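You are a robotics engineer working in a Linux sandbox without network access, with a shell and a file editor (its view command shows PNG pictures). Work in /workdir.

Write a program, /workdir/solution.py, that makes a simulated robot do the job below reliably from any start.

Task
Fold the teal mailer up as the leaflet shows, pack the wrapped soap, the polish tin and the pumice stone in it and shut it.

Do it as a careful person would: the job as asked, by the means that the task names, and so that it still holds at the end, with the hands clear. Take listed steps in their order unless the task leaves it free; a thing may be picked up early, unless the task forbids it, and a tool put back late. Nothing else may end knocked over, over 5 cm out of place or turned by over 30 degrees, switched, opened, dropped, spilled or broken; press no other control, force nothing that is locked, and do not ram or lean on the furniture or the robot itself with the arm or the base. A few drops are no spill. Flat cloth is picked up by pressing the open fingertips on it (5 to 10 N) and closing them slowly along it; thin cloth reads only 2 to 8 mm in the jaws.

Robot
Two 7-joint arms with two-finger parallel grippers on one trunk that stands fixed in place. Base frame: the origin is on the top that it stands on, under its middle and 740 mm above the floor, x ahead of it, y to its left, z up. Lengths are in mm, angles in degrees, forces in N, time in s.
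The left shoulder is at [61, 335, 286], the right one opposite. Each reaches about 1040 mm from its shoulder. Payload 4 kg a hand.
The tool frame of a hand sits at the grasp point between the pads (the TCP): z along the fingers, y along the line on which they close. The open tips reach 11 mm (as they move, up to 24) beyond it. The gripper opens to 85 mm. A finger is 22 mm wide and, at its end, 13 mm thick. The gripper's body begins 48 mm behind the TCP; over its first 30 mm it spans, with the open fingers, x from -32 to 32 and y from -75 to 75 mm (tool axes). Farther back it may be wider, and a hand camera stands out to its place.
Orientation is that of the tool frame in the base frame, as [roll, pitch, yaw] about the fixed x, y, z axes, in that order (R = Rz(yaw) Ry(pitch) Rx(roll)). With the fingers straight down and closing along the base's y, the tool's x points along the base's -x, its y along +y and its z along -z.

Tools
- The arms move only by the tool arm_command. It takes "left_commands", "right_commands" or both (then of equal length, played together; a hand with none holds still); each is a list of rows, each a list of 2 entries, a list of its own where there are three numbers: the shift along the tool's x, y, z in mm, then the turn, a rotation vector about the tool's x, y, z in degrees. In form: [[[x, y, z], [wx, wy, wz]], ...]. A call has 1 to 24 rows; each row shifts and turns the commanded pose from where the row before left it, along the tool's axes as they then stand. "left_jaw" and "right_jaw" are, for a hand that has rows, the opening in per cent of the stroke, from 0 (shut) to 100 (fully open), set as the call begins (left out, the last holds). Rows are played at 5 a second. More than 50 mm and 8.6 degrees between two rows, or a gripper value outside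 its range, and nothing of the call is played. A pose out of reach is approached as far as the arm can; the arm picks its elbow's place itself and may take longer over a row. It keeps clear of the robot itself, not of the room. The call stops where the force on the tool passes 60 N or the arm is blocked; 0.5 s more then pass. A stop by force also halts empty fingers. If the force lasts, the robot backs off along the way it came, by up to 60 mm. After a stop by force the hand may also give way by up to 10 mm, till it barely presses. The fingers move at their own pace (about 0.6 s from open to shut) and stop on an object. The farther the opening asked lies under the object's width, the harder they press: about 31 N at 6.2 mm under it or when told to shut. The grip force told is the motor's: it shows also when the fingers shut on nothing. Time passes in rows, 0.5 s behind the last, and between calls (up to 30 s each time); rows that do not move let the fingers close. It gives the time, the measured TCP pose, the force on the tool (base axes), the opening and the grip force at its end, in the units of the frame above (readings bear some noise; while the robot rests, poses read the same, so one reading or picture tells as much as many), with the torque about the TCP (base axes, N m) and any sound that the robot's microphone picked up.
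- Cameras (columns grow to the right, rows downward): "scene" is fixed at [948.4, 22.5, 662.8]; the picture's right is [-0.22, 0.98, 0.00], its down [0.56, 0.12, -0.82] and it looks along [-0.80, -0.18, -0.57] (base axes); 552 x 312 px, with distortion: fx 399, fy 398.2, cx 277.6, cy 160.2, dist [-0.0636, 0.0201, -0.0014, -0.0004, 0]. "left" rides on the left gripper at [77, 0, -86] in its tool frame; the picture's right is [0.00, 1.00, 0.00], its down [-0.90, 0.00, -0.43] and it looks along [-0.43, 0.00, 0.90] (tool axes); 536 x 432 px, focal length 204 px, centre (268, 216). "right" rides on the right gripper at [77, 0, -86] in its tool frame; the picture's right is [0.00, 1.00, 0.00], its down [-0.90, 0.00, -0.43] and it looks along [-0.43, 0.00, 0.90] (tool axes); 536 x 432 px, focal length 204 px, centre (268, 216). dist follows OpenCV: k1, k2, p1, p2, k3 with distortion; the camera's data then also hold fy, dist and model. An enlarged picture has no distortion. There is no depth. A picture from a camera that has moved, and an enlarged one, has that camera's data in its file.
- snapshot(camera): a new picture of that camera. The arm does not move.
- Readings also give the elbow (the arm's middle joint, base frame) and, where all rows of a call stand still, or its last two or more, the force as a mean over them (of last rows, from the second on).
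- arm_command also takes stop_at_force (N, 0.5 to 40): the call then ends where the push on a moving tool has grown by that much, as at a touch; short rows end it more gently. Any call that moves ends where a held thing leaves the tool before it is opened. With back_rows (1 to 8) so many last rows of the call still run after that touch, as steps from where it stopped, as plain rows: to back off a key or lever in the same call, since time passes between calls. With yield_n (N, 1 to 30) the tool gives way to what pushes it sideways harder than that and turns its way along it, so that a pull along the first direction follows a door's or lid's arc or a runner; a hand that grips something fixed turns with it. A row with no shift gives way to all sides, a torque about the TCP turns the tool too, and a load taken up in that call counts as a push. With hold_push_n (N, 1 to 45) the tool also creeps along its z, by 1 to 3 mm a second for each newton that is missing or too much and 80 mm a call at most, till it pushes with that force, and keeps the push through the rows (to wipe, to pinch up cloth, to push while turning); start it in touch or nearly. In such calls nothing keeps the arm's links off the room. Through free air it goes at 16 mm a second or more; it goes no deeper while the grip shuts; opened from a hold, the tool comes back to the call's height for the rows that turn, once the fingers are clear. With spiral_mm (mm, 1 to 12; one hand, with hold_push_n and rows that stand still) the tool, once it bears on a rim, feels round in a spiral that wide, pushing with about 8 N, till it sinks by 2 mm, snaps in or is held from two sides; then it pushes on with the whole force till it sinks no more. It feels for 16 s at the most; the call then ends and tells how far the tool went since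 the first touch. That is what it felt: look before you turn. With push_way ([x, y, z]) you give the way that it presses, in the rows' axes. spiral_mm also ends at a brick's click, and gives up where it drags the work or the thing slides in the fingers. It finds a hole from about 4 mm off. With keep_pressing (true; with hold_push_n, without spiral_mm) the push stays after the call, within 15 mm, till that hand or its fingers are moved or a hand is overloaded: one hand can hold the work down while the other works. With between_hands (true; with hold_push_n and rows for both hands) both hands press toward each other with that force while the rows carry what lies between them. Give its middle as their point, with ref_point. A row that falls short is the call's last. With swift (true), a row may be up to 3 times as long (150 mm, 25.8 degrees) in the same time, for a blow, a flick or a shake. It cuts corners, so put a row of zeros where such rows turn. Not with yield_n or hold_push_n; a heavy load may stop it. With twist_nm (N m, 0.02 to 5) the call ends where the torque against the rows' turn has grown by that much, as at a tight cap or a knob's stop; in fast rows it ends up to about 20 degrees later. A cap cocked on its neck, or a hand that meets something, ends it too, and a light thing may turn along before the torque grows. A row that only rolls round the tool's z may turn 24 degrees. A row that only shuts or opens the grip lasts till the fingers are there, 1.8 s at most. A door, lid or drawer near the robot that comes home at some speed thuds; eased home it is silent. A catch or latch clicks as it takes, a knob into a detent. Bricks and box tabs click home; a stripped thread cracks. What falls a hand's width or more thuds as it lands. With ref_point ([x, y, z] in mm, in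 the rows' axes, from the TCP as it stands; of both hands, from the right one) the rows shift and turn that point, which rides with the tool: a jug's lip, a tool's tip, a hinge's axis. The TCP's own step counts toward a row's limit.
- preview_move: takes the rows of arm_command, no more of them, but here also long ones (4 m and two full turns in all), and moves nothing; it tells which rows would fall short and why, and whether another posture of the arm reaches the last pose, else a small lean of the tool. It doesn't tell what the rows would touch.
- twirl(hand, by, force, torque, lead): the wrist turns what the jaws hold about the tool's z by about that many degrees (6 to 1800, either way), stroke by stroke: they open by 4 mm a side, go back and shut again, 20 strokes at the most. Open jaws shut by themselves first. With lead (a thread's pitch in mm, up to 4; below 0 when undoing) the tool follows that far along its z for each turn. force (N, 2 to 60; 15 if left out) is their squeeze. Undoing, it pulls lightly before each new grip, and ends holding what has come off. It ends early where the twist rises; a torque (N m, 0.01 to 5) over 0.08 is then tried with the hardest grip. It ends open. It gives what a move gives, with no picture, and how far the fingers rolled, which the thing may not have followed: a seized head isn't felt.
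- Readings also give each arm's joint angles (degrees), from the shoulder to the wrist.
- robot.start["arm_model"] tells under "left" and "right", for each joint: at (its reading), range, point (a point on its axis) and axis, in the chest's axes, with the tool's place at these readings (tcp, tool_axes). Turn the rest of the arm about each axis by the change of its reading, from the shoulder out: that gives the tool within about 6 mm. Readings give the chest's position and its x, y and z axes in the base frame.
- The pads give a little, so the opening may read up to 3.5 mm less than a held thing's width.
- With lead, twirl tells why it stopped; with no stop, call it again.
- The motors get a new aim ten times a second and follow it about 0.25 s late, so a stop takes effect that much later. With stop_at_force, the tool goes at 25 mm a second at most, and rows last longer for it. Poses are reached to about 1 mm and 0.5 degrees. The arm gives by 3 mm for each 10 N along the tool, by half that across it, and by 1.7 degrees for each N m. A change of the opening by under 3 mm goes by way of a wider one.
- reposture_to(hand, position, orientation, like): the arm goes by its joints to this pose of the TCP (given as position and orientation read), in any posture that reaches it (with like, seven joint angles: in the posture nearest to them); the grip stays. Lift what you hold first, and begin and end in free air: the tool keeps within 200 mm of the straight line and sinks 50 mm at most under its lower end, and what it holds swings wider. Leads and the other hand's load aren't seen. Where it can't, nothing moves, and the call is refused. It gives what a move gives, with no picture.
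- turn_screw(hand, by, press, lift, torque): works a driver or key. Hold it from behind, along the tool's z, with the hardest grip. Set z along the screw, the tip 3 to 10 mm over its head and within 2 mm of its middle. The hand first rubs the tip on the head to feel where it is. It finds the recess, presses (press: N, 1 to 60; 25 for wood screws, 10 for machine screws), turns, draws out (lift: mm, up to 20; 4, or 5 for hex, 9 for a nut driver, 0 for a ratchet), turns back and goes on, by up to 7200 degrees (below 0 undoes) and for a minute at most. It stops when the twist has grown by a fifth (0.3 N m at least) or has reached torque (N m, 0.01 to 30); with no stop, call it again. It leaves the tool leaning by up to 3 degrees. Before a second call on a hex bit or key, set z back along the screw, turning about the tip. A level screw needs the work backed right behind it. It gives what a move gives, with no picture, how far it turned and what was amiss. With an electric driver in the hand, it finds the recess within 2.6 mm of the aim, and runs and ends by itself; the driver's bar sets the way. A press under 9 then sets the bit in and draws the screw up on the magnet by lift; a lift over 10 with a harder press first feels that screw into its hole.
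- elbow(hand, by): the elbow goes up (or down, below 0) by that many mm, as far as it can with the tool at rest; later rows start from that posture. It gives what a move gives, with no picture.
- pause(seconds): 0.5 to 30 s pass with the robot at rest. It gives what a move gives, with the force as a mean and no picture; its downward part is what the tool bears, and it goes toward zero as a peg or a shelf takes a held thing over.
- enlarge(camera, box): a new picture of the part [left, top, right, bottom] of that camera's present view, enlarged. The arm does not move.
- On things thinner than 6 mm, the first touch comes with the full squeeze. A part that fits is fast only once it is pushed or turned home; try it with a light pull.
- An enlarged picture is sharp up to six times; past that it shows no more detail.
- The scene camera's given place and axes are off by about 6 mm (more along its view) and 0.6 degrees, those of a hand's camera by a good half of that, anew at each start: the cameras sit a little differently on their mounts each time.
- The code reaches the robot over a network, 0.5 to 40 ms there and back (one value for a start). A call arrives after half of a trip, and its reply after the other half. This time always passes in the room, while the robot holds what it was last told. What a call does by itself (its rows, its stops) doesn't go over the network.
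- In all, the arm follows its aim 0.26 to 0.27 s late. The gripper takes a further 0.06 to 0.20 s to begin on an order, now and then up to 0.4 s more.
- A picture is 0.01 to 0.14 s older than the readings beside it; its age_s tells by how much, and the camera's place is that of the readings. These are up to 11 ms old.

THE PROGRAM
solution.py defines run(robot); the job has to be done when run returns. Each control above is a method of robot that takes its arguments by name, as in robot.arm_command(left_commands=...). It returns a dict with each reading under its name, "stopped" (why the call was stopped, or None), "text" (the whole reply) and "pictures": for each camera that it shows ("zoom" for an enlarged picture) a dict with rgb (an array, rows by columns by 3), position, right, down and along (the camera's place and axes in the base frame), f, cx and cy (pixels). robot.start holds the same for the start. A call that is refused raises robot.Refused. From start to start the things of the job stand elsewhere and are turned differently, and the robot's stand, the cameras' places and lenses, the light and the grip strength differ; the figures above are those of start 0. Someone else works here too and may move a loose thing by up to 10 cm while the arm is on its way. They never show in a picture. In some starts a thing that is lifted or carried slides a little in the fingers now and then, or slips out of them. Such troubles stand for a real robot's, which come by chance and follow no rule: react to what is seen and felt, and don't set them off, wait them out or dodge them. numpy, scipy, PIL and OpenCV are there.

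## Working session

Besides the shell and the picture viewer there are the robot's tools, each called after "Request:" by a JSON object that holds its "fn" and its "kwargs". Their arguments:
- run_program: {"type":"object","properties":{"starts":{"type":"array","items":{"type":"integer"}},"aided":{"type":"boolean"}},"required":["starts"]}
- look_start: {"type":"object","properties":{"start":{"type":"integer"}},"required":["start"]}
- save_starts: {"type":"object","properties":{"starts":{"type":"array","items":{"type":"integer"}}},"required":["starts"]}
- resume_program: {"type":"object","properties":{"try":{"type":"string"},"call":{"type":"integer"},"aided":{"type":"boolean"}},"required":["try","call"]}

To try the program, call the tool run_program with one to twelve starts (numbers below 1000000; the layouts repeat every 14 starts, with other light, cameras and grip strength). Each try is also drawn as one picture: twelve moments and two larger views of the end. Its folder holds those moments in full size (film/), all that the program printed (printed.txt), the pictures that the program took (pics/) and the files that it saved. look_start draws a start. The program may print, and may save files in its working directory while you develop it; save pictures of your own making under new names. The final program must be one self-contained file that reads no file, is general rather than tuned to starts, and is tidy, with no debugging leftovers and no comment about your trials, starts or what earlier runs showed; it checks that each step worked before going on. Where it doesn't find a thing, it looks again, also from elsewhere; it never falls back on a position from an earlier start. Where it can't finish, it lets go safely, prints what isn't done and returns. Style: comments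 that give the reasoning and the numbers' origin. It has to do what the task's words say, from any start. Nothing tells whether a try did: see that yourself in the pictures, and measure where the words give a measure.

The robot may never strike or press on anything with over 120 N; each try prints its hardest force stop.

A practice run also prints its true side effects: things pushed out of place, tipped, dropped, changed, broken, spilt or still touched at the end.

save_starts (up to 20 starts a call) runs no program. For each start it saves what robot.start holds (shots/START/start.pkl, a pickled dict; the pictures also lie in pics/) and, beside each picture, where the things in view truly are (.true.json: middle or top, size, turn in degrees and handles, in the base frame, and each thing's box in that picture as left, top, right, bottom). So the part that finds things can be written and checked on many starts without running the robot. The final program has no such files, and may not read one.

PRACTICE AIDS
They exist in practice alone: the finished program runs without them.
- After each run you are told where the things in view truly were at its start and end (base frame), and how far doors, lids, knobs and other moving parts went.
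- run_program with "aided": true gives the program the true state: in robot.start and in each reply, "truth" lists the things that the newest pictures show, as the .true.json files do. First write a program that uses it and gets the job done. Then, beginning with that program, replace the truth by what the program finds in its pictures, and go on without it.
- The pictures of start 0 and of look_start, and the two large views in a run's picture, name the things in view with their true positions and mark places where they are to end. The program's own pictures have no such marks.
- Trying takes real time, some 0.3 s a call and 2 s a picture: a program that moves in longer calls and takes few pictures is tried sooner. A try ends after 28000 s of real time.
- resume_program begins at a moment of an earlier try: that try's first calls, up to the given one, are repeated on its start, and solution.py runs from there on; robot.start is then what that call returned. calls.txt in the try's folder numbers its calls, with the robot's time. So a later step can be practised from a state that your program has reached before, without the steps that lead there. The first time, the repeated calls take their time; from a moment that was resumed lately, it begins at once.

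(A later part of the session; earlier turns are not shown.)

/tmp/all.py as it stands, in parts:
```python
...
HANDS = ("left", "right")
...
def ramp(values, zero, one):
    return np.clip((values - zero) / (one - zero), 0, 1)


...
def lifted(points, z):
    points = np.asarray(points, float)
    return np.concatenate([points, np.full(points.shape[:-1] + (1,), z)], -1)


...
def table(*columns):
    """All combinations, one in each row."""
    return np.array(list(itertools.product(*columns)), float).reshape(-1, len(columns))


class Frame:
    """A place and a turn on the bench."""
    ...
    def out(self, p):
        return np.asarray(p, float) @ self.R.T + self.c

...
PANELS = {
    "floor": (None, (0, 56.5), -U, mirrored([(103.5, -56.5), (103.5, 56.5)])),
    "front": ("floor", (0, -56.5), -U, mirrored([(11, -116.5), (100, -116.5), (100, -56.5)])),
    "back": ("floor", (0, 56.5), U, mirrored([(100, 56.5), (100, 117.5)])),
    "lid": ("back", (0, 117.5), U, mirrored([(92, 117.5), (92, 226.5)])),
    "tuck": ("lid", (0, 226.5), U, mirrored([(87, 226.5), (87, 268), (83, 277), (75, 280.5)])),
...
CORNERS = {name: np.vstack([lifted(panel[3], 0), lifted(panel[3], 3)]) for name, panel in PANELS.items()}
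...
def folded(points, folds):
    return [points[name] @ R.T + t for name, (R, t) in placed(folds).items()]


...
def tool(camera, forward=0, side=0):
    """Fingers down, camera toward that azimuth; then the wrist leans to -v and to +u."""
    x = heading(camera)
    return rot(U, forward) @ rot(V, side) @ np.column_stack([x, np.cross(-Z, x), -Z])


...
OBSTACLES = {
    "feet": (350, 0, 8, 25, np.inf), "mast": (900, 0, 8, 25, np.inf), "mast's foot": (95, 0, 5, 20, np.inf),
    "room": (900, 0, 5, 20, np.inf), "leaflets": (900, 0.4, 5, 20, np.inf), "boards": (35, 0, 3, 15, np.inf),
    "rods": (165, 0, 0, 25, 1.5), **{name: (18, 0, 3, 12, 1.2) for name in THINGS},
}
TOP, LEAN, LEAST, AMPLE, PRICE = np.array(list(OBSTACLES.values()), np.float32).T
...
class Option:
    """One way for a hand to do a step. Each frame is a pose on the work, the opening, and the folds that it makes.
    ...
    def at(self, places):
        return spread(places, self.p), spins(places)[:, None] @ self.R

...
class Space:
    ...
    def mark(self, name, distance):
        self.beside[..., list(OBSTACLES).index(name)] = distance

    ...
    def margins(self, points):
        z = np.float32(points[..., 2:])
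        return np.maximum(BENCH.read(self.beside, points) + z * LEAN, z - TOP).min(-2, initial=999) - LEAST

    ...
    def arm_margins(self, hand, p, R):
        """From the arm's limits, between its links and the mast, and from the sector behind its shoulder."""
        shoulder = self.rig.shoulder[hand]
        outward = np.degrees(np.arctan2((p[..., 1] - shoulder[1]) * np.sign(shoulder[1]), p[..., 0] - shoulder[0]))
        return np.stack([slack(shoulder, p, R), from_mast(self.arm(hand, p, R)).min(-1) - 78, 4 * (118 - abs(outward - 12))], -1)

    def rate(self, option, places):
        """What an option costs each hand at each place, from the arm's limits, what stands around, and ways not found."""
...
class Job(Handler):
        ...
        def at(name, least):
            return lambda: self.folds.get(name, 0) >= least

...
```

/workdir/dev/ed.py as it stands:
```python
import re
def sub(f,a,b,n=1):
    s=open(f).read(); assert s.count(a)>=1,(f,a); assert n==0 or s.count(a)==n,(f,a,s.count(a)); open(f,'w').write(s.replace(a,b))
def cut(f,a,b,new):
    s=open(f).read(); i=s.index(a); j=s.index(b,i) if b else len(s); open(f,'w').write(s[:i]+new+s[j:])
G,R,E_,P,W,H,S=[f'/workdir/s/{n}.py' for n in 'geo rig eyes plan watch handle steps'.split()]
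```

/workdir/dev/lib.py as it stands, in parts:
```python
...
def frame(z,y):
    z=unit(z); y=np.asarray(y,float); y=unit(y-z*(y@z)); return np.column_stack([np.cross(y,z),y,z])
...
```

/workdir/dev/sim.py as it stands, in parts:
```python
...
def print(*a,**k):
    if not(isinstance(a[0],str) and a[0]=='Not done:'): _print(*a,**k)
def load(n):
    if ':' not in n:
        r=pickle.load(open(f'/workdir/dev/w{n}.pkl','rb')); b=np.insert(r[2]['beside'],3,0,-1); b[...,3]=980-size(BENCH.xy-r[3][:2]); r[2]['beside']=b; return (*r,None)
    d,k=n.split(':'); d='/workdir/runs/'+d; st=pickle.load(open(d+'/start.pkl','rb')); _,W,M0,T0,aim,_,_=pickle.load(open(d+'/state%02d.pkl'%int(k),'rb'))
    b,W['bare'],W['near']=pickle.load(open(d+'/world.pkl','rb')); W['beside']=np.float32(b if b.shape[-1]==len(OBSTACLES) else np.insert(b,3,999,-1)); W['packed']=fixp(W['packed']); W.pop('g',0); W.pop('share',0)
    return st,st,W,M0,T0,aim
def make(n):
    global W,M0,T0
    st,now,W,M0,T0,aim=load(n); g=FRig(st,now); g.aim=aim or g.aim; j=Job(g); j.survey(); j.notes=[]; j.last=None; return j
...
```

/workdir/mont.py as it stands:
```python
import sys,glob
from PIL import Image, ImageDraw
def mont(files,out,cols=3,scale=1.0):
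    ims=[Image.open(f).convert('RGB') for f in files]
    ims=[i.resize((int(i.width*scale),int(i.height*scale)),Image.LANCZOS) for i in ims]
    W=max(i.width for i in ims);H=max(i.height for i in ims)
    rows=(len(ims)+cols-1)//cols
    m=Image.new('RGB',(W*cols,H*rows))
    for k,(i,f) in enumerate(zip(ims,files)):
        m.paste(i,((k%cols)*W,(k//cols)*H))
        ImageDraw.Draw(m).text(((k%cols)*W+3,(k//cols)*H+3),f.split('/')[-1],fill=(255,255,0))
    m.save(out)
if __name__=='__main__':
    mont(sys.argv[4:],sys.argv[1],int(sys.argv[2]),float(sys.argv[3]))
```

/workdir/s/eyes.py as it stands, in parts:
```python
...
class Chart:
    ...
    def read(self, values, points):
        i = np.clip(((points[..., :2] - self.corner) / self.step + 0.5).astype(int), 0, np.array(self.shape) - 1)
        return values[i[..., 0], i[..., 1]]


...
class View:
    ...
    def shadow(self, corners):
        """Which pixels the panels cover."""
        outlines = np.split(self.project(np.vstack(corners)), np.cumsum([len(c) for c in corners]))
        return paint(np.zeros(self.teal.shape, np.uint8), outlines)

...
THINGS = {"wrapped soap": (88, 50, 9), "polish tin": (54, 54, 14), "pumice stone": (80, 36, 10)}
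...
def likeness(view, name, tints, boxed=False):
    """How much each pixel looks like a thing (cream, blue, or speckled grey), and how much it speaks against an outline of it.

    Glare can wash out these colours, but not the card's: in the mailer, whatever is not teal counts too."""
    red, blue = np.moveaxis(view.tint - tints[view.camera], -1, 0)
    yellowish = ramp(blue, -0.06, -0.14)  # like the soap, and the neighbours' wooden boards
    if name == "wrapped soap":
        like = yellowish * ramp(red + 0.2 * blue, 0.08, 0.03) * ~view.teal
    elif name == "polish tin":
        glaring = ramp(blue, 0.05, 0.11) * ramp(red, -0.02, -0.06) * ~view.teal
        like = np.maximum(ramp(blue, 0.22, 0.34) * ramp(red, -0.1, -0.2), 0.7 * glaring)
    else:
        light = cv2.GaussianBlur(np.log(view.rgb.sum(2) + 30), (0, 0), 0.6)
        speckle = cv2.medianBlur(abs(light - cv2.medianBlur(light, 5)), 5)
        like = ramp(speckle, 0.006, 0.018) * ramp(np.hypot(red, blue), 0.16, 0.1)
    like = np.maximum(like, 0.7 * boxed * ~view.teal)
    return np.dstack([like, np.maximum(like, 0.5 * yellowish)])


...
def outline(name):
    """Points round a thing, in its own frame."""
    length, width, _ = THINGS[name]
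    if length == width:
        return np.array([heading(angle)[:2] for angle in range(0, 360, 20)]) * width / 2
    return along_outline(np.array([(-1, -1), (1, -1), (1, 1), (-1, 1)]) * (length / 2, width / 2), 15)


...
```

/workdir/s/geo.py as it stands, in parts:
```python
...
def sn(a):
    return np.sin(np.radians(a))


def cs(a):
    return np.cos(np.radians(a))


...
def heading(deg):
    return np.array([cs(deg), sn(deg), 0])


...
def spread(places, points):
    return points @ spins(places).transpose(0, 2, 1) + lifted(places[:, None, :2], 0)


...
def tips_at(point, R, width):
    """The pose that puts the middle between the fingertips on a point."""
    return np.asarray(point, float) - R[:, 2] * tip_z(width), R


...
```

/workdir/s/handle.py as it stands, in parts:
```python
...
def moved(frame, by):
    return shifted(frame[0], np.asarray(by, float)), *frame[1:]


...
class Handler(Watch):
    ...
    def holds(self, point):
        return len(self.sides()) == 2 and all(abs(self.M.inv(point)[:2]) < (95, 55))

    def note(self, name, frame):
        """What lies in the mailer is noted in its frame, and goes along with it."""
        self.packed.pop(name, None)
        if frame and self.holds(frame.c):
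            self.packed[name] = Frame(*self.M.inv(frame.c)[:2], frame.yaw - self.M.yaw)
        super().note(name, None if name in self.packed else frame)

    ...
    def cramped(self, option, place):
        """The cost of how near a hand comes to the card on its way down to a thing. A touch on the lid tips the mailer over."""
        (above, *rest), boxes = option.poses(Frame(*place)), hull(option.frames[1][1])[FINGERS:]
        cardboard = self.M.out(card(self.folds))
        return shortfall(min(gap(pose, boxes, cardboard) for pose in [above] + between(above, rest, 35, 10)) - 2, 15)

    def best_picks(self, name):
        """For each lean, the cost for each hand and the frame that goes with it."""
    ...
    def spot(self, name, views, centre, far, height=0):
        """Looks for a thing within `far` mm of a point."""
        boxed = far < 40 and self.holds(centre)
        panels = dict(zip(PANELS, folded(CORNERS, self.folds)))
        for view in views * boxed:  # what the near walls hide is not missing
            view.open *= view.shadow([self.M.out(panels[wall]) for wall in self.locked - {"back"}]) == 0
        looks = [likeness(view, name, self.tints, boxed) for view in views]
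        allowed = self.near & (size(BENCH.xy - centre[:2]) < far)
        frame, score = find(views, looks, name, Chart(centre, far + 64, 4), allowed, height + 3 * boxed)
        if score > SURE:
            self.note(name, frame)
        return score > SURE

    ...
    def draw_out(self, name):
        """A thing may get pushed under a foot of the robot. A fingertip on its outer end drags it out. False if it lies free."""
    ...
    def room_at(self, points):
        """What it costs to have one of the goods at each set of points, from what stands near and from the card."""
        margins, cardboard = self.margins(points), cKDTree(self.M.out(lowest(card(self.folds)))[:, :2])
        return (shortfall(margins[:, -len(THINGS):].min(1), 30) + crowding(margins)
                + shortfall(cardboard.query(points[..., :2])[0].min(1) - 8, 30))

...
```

```bash
cd /workdir && python3 - <<'EOF'
exec(open('dev/ed.py').read())
sub(E_,'''    like = np.maximum(like, 0.7 * boxed * ~view.teal)
''','''    if boxed:
        light = view.rgb.sum(2)
        bright = ramp(light / np.median(np.append(light[view.teal & (view.open > 0)], 200)), 0.7, 1.2)
        like = np.maximum(like, ~view.teal * (0.25 + 0.6 * bright))
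''')
sub(E_,'''    Glare can wash out these colours, but not the card's: in the mailer, whatever is not teal counts too."""''',
'''    Glare can wash out these colours. So in the mailer, whatever is not teal counts too, unless it is as dark as shade."""''')
sub(H,'''        boxed = far < 40 and self.holds(centre)
        panels = dict(zip(PANELS, folded(CORNERS, self.folds)))
        for view in views * boxed:  # what the near walls hide is not missing
            view.open *= view.shadow([self.M.out(panels[wall]) for wall in self.locked - {"back"}]) == 0
''','''        boxed = far < 40 and self.holds(centre)
        for view in views * boxed:  # only what shows through the opening counts
            view.open *= view.shadow([self.M.out(table((-93, 93), (-52, 52), [62]))])
''')
sub(H,'''allowed, height + 3 * boxed)''','''allowed, height + 3 * boxed, boxed and self.M)''')
EOF
for r in 105 109 111; do ls runs/091_start$r/pics | grep png | tail -7 | tr '\n' ' '; echo; cat runs/091_start$r/printed.txt | cut -c1-110; done
python3 mont.py /tmp/m.png 3 0.85 $(for r in 105 109 111; do ls runs/091_start$r/pics/*.png | sort -t/ -k4 -n | tail -7 | sed -n '2p;5p;7p'; done)
```

```text
873_left.png 878_left.png 883_left.png 892_right.png 896_right.png 901_right.png 902_scene.png 
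Could not pack the wrapped soap: the wrapped soap can't be taken
Could not pack the wrapped soap: the wrapped soap can't be taken
Could not pack the wrapped soap: the wrapped soap can't be taken
Could not pack the wrapped soap: the wrapped soap can't be taken
Could not pack the wrapped soap: the wrapped soap can't be taken
Could not pack the wrapped soap: the wrapped soap can't be taken
Not done: pack the wrapped soap, push the wrapped soap aside, pack the polish tin, push the polish tin aside, 
938_left.png 944_left.png 951_left.png 964_right.png 969_right.png 976_right.png 977_scene.png 
Could not push the wrapped soap aside: it did not hold
Could not pack the polish tin: the fingers missed the polish tin
Could not pack the polish tin: the polish tin can't be taken
Could not pack the polish tin: the polish tin can't be taken
Could not pack the polish tin: the polish tin can't be taken
Could not pack the polish tin: the polish tin can't be taken
Could not pack the polish tin: the polish tin can't be taken
Not done: pack the polish tin, push the polish tin aside, pack the pumice stone, fold the first wing, fold the
949_right.png 954_right.png 955_scene.png 968_left.png 979_left.png 984_left.png 996_right.png 
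Could not pack the pumice stone: the mailer is not to be made out
Could not pack the pumice stone: the pumice stone can't be taken
Could not pack the pumice stone: the pumice stone can't be taken
Could not pack the pumice stone: the pumice stone can't be taken
Could not pack the pumice stone: the pumice stone can't be taken
Could not pack the pumice stone: the pumice stone can't be taken
Not done: pack the pumice stone, fold the first wing, fold the second wing, fold the tuck flap, shut the lid
```

View /tmp/m.png

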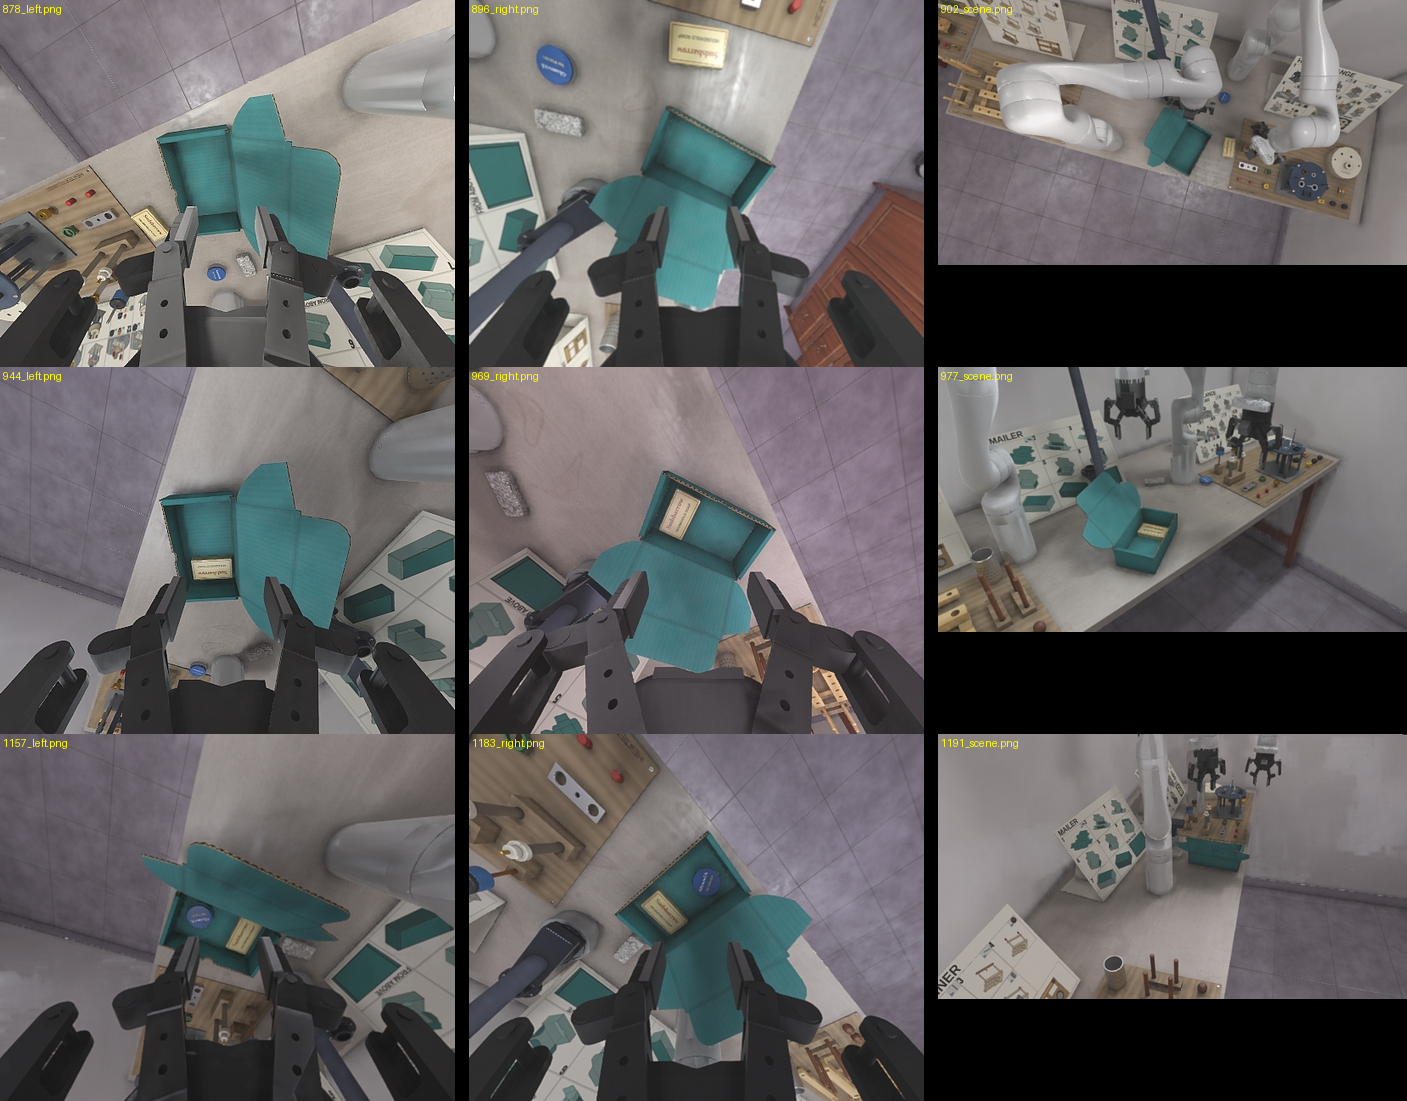

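```bash
cd /workdir && cat simall; ls dev; cat dev/sim.py | head -120; python3 mont.py /tmp/m.png 3 0.85 $(ls runs/091_start109/pics/*.png | sort -t/ -k4 -n | awk -F/ '{split($4,a,"_"); if (a[1]>660) print}' | head -12)
```

```text
#!/bin/bash
# simall "A layouts" "B layouts" [flags]
cd /workdir; (OMP_NUM_THREADS=1 python3 dev/sim.py $1 $3 > /tmp/oA 2>&1 &  OMP_NUM_THREADS=1 python3 dev/sim.py $2 $3 > /tmp/oB 2>&1; wait); cat /tmp/oA /tmp/oB | cut -c1-200 | awk '$0!~/^  [a-z ]/ || /->\[-?[0-9]*, -?[0-9]*\]|NOWAY|False| [2-9]\.[0-9][0-9] [lr] |!!|cpu/'
chk.py
clicks.py
dbg.py
ed.py
edge.py
edge2.py
edge3.py
face.py
fin.py
fing.py
gv.py
inbox.py
lb.py
lib.py
lk.py
map.py
maps.py
off.py
rect.py
rolls.py
sim.py
st.py
sv.py
t1.py
t10.py
t11.py
t12.py
t13.py
t14.py
t15.py
t16.py
t17.py
t18.py
t19.py
t2.py
t20.py
t21.py
t22.py
t23.py
t24.py
t3.py
t4.py
t5.py
t6.py
t7.py
t8.py
t9.py
tail.py
v.py
v1.py
v2.py
v3.py
v4.py
w0.pkl
w1.pkl
w10.pkl
w11.pkl
w12.pkl
w13.pkl
w2.pkl
w3.pkl
w4.pkl
w5.pkl
w6.pkl
w7.pkl
w8.pkl
w9.pkl
world.py
x1.py
import sys,time,traceback
src=''.join(open(f'/workdir/s/{f}.py').read() for f in ('geo','rig','eyes','plan','watch','handle','steps'))
open('/tmp/all.py','w').write(src); exec(compile(src,'/tmp/all.py','exec'))
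exec(open('/workdir/dev/dbg.py').read())
VERB='-v' in sys.argv; STOP=int(([a[2:] for a in sys.argv if a[:2]=='-s']+[99])[0])
def short(c): return c and ' '.join(f'{k[:3]}={v}' for k,v in vars(c).items() if k not in('force','thickness'))
class FRig(Rig):
    def __init__(s,st,now):
        super().__init__(SimpleNamespace(start=st)); s.now=now; s.aim={h:Rig.pose(s,h) for h in HANDS}; s.w=dict.fromkeys(HANDS,85); s.t=0
    def pose(s,h): return s.aim[h] if hasattr(s,'aim') else Rig.pose(s,h)
    def parts(s,c): return []
    def call(s,name,**k): s.t+=k.get('seconds',0)
    def move(s,paths,mm=45,deg=8,jaws=None,**o):
        for h,p in paths.items():
            ps=between(s.aim[h],p,mm,deg); s.t+=.2*len(ps)+.5
            sl=slack(s.shoulder[h],*stacked(ps)).min()
            if sl<-8: print('      !! slack',h,round(sl),traceback.extract_stack()[-3].name,traceback.extract_stack()[-3].lineno)
            s.aim[h]=p[-1]
        s.w.update(jaws or {}); s.heard+='click'; return True
    def width(s,h):
        if s.w[h]==0 and s.loaded==h: return THINGS[s.job.load[0]][1]
        if s.w[h]==0 and s.job.grips[h]: return s.job.grips[h].thickness
        return s.w[h] or 2
    def bear(s,h,f): return -14*Z if f==20 and not s.job.grips[h] else 0*Z
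    def reaches(s,h,p): return True
    def settle(s,h): pass
    def straighten(s,h): pass
def diag(s,works,holds,give=5,overhang=0,shared=None,**k):
    rest=card(s.folds); print('folds',s.folds)
    moved = [state[size(state - rest) > 4] for state in (card({**s.folds, **folds}) for _, _, folds in works[0].frames)]
    moving, held = thinned(np.vstack(moved), 6), thinned(np.vstack([rest, *moved[:shared]]), 6)
    places,_=s.places(); places=places[:1500]
    for o in works[:24]:
        print('W',short(o.choice),'gaps',np.array([gap(pose, hull(width)[FINGERS:], card({**s.folds, **folds})) for pose, width, folds in o.frames]).round(),'rate',s.rate(o,places).min(1).round(2),s.rate(o,s.M.row)[:,0].round(2))
    ok=[o for o in holds if gap(o.frames[-1][0], hull(o.frames[-1][1])[FINGERS:], held)>1.5]
    print('holds fitting',len(ok),'of',len(holds))
    res=[]
    for w in works[::max(1,len(works)//20)]:
        for h in ok[::max(1,len(ok)//40)]:
            res.append((min(hand_gap(pose,width,*h.frames[-1][:2]) for pose,width,_ in w.frames[:shared]),short(w.choice),short(h.choice)))
    for r in sorted(res)[::-1][:8]: print(r)
    print('card',crowding(s.card_margins(places,np.vstack([rest,moving]))).min(), dict(zip(OBSTACLES,s.card_margins(s.M.row,moving)[0].round())))
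class SJob(Job):
    def __init__(s,rig):
        super().__init__(rig); rig.job=s
    def survey(s):
        s.__dict__.update(W); s.M=Frame(*M0); [s.note(k,None if r is None else Frame(*r)) for k,r in T0.items() if k not in s.packed]; s.things.update({k:None for k in s.packed})
    def look(s,*h,states=({},)):
        s.folds.update(states[0]); s.views=[None]
        if ('back ear',1) in states[0]: s.folds['back']=72
    def snap(s,c): pass
    def spot(s,name,views,centre,*a):
        if s.holds(centre): s.note(name,Frame(*centre[:2],s.where(name).yaw))
        return True
    def zoom(s,*a): pass
    def carries(s,*a): return True
    def slid(s,*a): return 0*Z
    views=[None]
    def bite(s,*a): return 0*Z
    def choose(s,*a,**k):
        t=time.time()
        try: p=super().choose(*a,**k); s.last=p
        except Failed:
            if '-d' in sys.argv: diag(s,*a,**k); sys.exit()
            raise
        if '-D' in sys.argv and p.cost>2: diag(s,*a,**k)
        if VERB: print(f'      plan {p.cost:.2f} at {p.place.row[0]} {"stay" if p.place is s.M else ""} {p.hand} [{short(p.work.choice)}] hold [{p.hold and short(p.hold.choice)}] {time.time()-t:.1f}s')
        return p
    def bring(s,leg):
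        s.notes.append(f'carry{leg.hand[0].upper()}({leg.cost:.1f})->{leg.places[-1].round().astype(int).tolist()}'); super().bring(leg)
    def set_aside(s,name,used):
        r=super().set_aside(name,used); s.notes.append(f'{name[-5:]}->{r and s.things[name].c[:2].round().astype(int).tolist()}'); return r
    def reassess(s): pass
    def travel(s,hand,poses,width=None):
        try: return super().travel(hand,poses,width)
        except Failed:
            s.notes.append('NOWAY'+hand[0]+':'+traceback.extract_stack()[-3].name)
            if '-t' in sys.argv and traceback.extract_stack()[-2].name!='go_to_best':
                rig=s.rig; partner=other(hand); w=rig.width(hand) if width is None else width
                print('NO WAY',hand,'from',rig.aim[hand][0].round(),round(bearing(rig.aim[hand][1][:,0])),'to',poses[0][0].round(),round(bearing(poses[0][1][:,0])),poses[0][1][:,2].round(2),'partner',rig.aim[partner][0].round(),rig.aim[partner][1][:,2].round(2),s.grips[partner] and short(s.grips[partner]),s.M.row[0])
                for path in list(s.ways(hand,poses[0]))[::9][:4]:
                    ps=[rig.aim[hand]]+between(rig.aim[hand],path,30,10); p,R=stacked(ps); cb=s.M.out(card(s.folds))
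                    f=lambda m:'%d(%d,%d)@%.1f'%(m.min(),m[0],m[-1],m.argmin()/len(m))
                    am=s.arm_margins(hand,p,R); mg=s.margins(skin_at(round(w))@R.transpose(0,2,1)+p[:,None])
                    print('   slack',f(am[:,0]),'mast',f(am[:,1]),list(OBSTACLES)[mg.min(0).argmin()],f(mg[:,mg.min(0).argmin()]),'arm',f(arm_gap(s.arm(hand,p,R),s.arm(partner,*rig.aim[partner]))),'card',f(np.array([gap(q,hull(w),cb) for q in ps])),'hand',f(np.array([hand_gap(q,w,rig.aim[partner],rig.width(partner)) for q in ps])))
            raise
    def complete(s,stage):
        s.g=getattr(s,'g',0)+1
        return s.g<=STOP and super().complete(stage)
    def attempt(s,step):
        s.notes=[]; s.last=None; t=time.time(); super().attempt(step)
        if s.last and (VERB or s.notes or s.last.cost>1.3): print(f'  {step.name[-22:]:22} {s.last.cost:.2f} {s.last.hand[0]} {time.time()-t:.0f}s',*s.notes)
Job=SJob
_print=print
def print(*a,**k):
    if not(isinstance(a[0],str) and a[0]=='Not done:'): _print(*a,**k)
def load(n):
    if ':' not in n:
        r=pickle.load(open(f'/workdir/dev/w{n}.pkl','rb')); b=np.insert(r[2]['beside'],3,0,-1); b[...,3]=980-size(BENCH.xy-r[3][:2]); r[2]['beside']=b; return (*r,None)
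    d,k=n.split(':'); d='/workdir/runs/'+d; st=pickle.load(open(d+'/start.pkl','rb')); _,W,M0,T0,aim,_,_=pickle.load(open(d+'/state%02d.pkl'%int(k),'rb'))
    b,W['bare'],W['near']=pickle.load(open(d+'/world.pkl','rb')); W['beside']=np.float32(b if b.shape[-1]==len(OBSTACLES) else np.insert(b,3,999,-1)); W['packed']=fixp(W['packed']); W.pop('g',0); W.pop('share',0)
    return st,st,W,M0,T0,aim
def make(n):
    global W,M0,T0
    st,now,W,M0,T0,aim=load(n); g=FRig(st,now); g.aim=aim or g.aim; j=Job(g); j.survey(); j.notes=[]; j.last=None; return j
for n in [a for a in sys.argv[1:] if a[0]!='-']:
    st,now,W,M0,T0,aim=load(n)
    g=FRig(st,now); g.aim=aim or g.aim; Rig_=Rig; Rig=lambda r:g; t=time.time(); print('== layout',n,M0.round())
    try: run(None)
    except Exception: traceback.print_exc()
    Rig=Rig_; print('  cpu',round(time.time()-t),'robot',round(g.t),flush=True)
```

View /tmp/m.png

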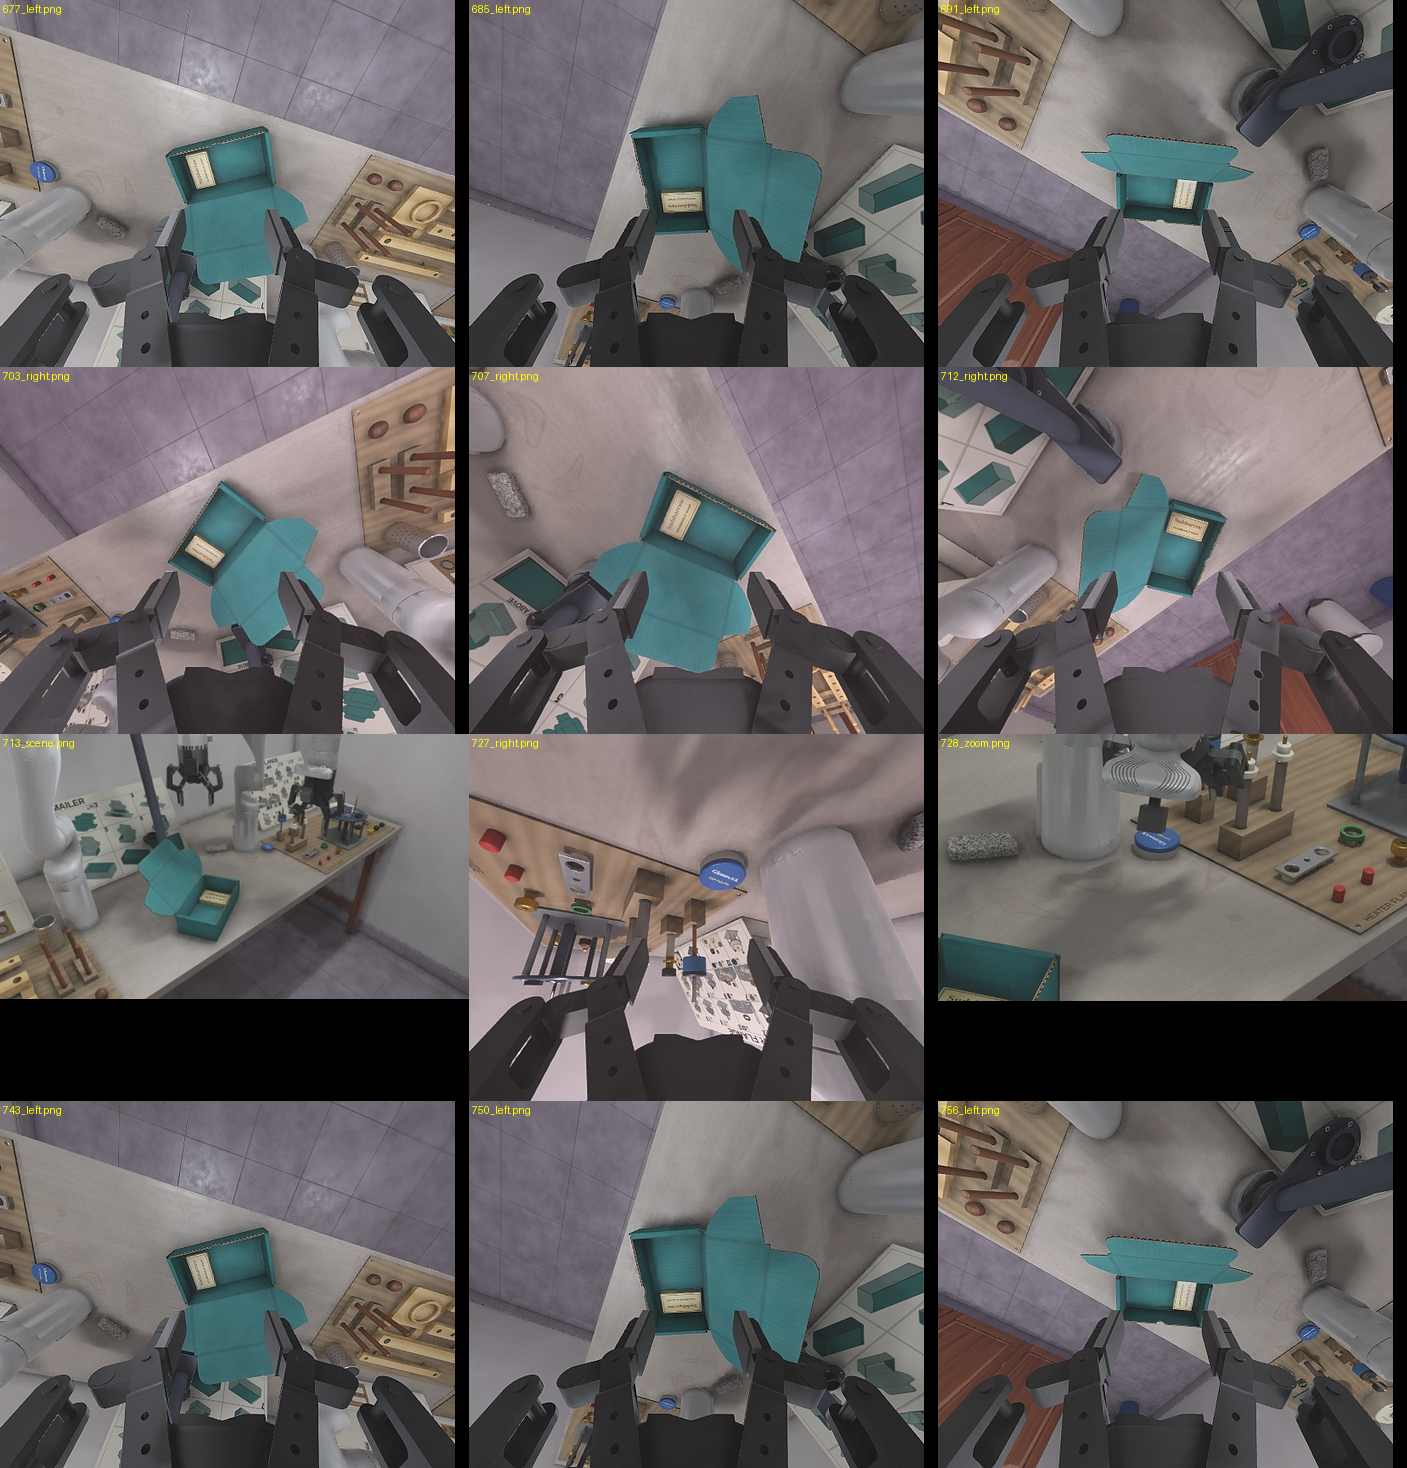

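```bash
cd /workdir && python3 - <<'EOF'
import json,glob
T=json.load(open(sorted(glob.glob('shots/11/pics/*scene.true.json')+glob.glob('shots/11/*scene*.true.json'))[0]))
T=T if isinstance(T,list) else T.get('things',T)
for t in T:
    if 'mailer' not in t['name']: print(t['name'],t.get('centre',t.get('top')),t.get('size'),t.get('yaw'))
EOF
cat > dev/st3.py <<'EOF'
import sys; ARG=sys.argv[1:]; sys.argv=sys.argv[:1]+[a for a in ARG if a[0]=='-']
exec(open('/workdir/dev/sim.py').read())
BOX={'front':90,'back':84,'lid':-28}
for s in(1,-1): BOX.update({('outer',s):90,('top',s):81,('inner',s):99,('front ear',s):90,('back ear',s):90})
def boxed(n,M,things,packed={}):
    j=make(str(n)); j.M=Frame(*M); j.folds=dict(BOX); j.locked=set(BOX)-{'lid'}
    for k,r in things.items(): j.note(k,Frame(*r))
    for k,r in packed.items(): j.note(k,Frame(*j.M.out([*r[:2],0])[:2],j.M.yaw+r[2]))
    for h in HANDS: j.rig.aim[h]=(np.array([400,335 if h=='left' else -335,270.]),tool(0))
    return j
S,T,Q='wrapped soap','polish tin','pumice stone'
CASES={105:(7,(261,-56,120),{S:(345,107,141)},{},S),109:(11,(245,-45,110),{T:(135,383,0)},{S:(53,5,90)},T),111:(13,(236,-101,176),{Q:(49,-109,None)},{S:(53,5,90),T:(-52,5,0)},Q)}
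def case(k):
    n,M,things,packed,name=CASES[k]; j0=make(str(n))
    return boxed(n,M,{a:(r[0],r[1],j0.things[a].yaw if r[2] is None else r[2]) for a,r in things.items()},packed),name
EOF
cat > /tmp/t4.py <<'EOF'
exec(open('/workdir/dev/st3.py').read())
for k in CASES:
    j,name=case(k); print(k,j.things[name].row,{o:int(m) for o,m in zip(OBSTACLES,j.margins(j.things[name].out(lifted(outline(name),0)))) if m<60})
    p=j.best_picks(name); print(' picks',{l:c.round(1).tolist() for l,(c,_) in p.items() if np.isfinite(c).any()})
    j.cramped=lambda *a:0; p=j.best_picks(name); print(' no card',{l:c.round(1).tolist() for l,(c,_) in p.items() if np.isfinite(c).any()}); del j.cramped
    print(' draw',j.draw_out(name))
EOF
python3 /tmp/t4.py
```

```text
wrapped soap [321.0, 319.0, 9.0] [88.0, 50.0, 18.0] -66.0
polish tin [186.0, 361.0, 9.0] [54.0, 54.0, 18.0] -163.0
pumice stone [4.0, 225.0, 9.0] [80.0, 36.0, 18.0] -121.0
heater flange [285.0, 695.0, 94.0] [160.0, 160.0, 180.0] 90.0
brass thumb nut [345.0, 565.0, 18.0] [24.0, 24.0, 27.0] 90.0
terminal cap [345.0, 500.0, 13.0] [13.0, 13.0, 17.0] 90.0
anode seal [280.0, 565.0, 16.0] [29.0, 29.0, 7.0] 90.0
terminal cap [345.0, 445.0, 13.0] [13.0, 13.0, 17.0] 90.0
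clamp bar [282.0, 473.0, 14.0] [84.0, 26.0, 4.0] 90.0
105 [[345. 107. 141.]] {'boards': 9, 'rods': 12, 'wrapped soap': -5, 'pumice stone': 46}
 picks {}
 no card {}
 draw False
109 [[135. 383.   0.]] {'feet': 6, 'boards': -1, 'rods': 2, 'polish tin': -4}
 picks {}
 no card {}
 draw False
111 [[  49. -109.    1.]] {"mast's foot": 33, 'pumice stone': -4}
 picks {}
 no card {(-15, -12): [1.2, inf], (-30, -12): [1.3, inf], (-42, -12): [1.6, inf], (15, 12): [1.2, inf], (30, 12): [1.3, inf], (42, 12): [1.6, 1.7]}
 draw False
```

```bash
cd /workdir && cat > /tmp/t4.py <<'EOF'
exec(open('/workdir/dev/st3.py').read())
def dragging(camera, lean):
    on = tips_at((0, 11 * cs(lean), 18 + 11 * sn(lean)), tool(camera, lean), 0), 0, {}
    return Option([moved(on, (0, -20, 50)), on, moved(on, -85 * V)], lean / 100)
for k in CASES:
    j,name=case(k); frame=j.things[name]; length,width,_=THINGS[name]; j.mark(name,999); print(k)
    rim=frame.out(lifted(outline(name),0)); inner=frame.out(lifted(outline(name)*(1-16/length,1-16/width),0))
    for b in range(-180,180,30):
        pl=np.array([[*inner[(inner@heading(b)).argmax(),:2],b+90]]); out=[]
        for cam in(90,-90):
            for lean in(0,25,45):
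                w=dragging(cam,lean); c=j.rate(w,pl)[:,0]; p,R=w.at(pl)
                m=j.margins(spread(pl,w.cloud))[0]; why=[o[:3] for o,x,pr in zip(OBSTACLES,m,PRICE) if x<0 and pr>9]+['arm']*all(j.arm_margins(h,p,R).min()<0 for h in HANDS)
                out.append(f'{c.min():.1f}+{j.cramped(w,pl[0]):.1f}' if c.min()<np.inf else ','.join(why))
        print(f' {b:4} end {j.room_at((rim+85*heading(b))[None])[0]:.1f}',*[f'{o:12}' for o in out])
EOF
python3 /tmp/t4.py; grep -n "def tool" -A12 s/geo.py; grep -n "def hull" -B2 -A22 s/geo.py
```

```text
105
 -180 end inf 1.5+0.0      0.5+0.5      0.8+inf      1.5+0.0      0.5+0.5      0.7+inf     
 -150 end inf 2.7+inf      1.8+inf      mas          2.7+inf      1.5+inf      mas,mas     
 -120 end inf 1.5+0.5      0.9+inf      0.7+inf      1.5+0.5      0.2+inf      0.5+inf     
  -90 end 0.5 1.5+0.0      0.9+0.4      1.1+inf      1.5+0.0      0.9+0.4      0.6+inf     
  -60 end 0.0 1.5+0.0      1.8+0.0      2.0+0.0      1.5+0.0      1.8+0.0      1.9+0.0     
  -30 end inf boa          boa          boa          boa          boa          boa         
    0 end inf boa          boa          boa          boa          boa          boa         
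   30 end inf boa          boa          boa          boa          boa          boa         
   60 end inf boa          boa          boa          boa          boa          boa         
   90 end inf boa          boa          boa,arm      boa          boa          boa         
  120 end inf boa          boa          lea,boa,arm  boa          boa          lea,boa,arm 
  150 end 0.0 1.5+0.0      fee          fee,lea      1.5+0.0      fee          fee,lea     
109
 -180 end inf fee,arm      fee,arm      fee,lea,arm  fee,arm      fee,arm      fee,lea,arm 
 -150 end inf fee          fee,arm      fee,lea,arm  fee          fee,arm      fee,lea,arm 
 -120 end inf fee          fee          fee,mas,arm  fee          fee          fee,mas,arm 
  -90 end inf fee          fee          fee,arm      fee,arm      fee,arm      fee         
  -60 end 0.0 fee          fee          fee          fee          fee          fee         
  -30 end 0.0 fee          fee          2.0+0.0      fee          fee          2.0+0.0     
    0 end inf fee,arm      arm          boa,arm      fee,arm      arm          boa         
   30 end inf fee,boa,arm  fee,boa,arm  boa,arm      fee,boa,arm  boa,arm      boa         
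   60 end inf fee,boa,arm  fee,boa,arm  boa,arm      fee,boa,arm  boa,arm      boa         
   90 end inf fee,boa,arm  boa,arm      boa,arm      fee,boa,arm  boa,arm      boa         
  120 end inf fee,boa,arm  fee,boa,arm  fee,boa,arm  fee,boa,arm  fee,boa,arm  fee,boa     
  150 end inf fee,boa,arm  fee,boa,arm  fee,lea,boa,arm fee,boa,arm  fee,boa,arm  fee,lea,boa,arm
111
 -180 end 0.0 mas,mas,arm  mas,mas,lea,arm mas,mas,lea,arm mas,mas,arm  mas,mas,lea,arm mas,mas,lea,arm
 -150 end 0.0 mas,arm      arm          lea,arm      mas,arm      lea,arm      lea,arm     
 -120 end 0.0 1.0+0.0      arm          arm          0.4+0.0      arm          lea,arm     
  -90 end inf mas,arm      fee,arm      fee,arm      fee          fee          fee,arm     
  -60 end inf 0.6+inf      1.9+inf      fee,arm      0.0+inf      1.0+inf      fee,arm     
  -30 end inf 0.1+inf      0.4+inf      0.7+inf      0.1+inf      0.2+inf      0.5+inf     
    0 end inf 0.4+inf      0.7+inf      0.5+inf      0.4+inf      0.7+inf      0.5+inf     
   30 end inf mas          mas          mas          mas          mas          mas         
   60 end inf mas          mas          mas,arm      mas          mas          mas,boa     
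   90 end inf mas          mas,arm      mas,arm      mas,arm      mas          mas,boa     
  120 end inf mas,mas,arm  mas,mas,arm  mas,mas,arm  mas,mas,arm  mas,mas,arm  mas,mas,lea,boa,arm
  150 end inf mas,mas,arm  mas,mas,arm  mas,mas,lea,arm mas,mas,arm  mas,mas,lea,arm mas,mas,lea,arm
216:def tool(camera, forward=0, side=0):
217-    """Fingers down, camera toward that azimuth; then the wrist leans to -v and to +u."""
218-    x = heading(camera)
219-    return rot(U, forward) @ rot(V, side) @ np.column_stack([x, np.cross(-Z, x), -Z])
220-
221-
222-def tips_at(point, R, width):
223-    """The pose that puts the middle between the fingertips on a point."""
224-    return np.asarray(point, float) - R[:, 2] * tip_z(width), R
225-
226-
227-def pad_at(point, R, width, toward):
228-    """The pose that puts the tip of one pad, the one on the side `toward`, on a point."""
233-
234-
235:def hull(width):
236-    """The hand as boxes (x0, x1, y0, y1, z0, z1) in the tool frame, measured in pictures of it."""
237-    h, t = width / 2, tip_z(width)
238-    half = [(-11, 11, h, h + 6, t - 37, t), (-11, 11, h, h + 15, t - 44, t - 7),
239-            (-11, 11, h, h + 21, t - 44, t - 20), (-11, 11, h, h + 27, t - 44, t - 33),
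240-            (-11, 11, h + 10, h + 31, t - 57, t - 44), (-15, 15, 0.6 * h + 2, h + 13, -48, t - 44),
241-            (-19, 19, 0, 0.6 * h + 20, -70, -48), (-16, 16, 57, 75, -92, -35), (-14, 14, 30, 60, -92, -78)]
242-    boxes = [b for x0, x1, y0, y1, z0, z1 in half for b in ((x0, x1, y0, y1, z0, z1), (x0, x1, -y1, -y0, z0, z1))]
243-    return np.array(boxes + [(-30, 30, -30, 30, -75, -48), (-38, 38, -38, 38, -150, -75), (-58, -38, -14, 14, -115, -75),
244-                             (38, 91, -13, 13, -108, -72), (38, 85, -43, 43, -165, -130), (-44, 44, -44, 44, -340, -150)], float)
245-
246-
247-# The edges of one finger, from the tip of its pad's face; it lies toward +y, and its back slopes by 22 degrees.
248-FINGER = np.array([(x, y, -z) for x in (-11, -4, 4, 11) for z in np.arange(0, 52, 3.5)
249-                   for y in (0, np.interp(z, (0, 7, 51), (6.5, 13, 31)))])
250-SHUT = np.vstack([FINGER, FINGER * (1, -1, 1)])
251-
252-
253-def touching(name, folds, at, R, shape):
254-    """Where a shape that is turned by R just touches a panel's outer face, opposite the blank's point `at`."""
255-    Q, t = placed(folds)[name]
256-    local = shape @ R.T @ Q
257-    depth = depth_in(PANELS[name][3], local[:, :2] + at)
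```

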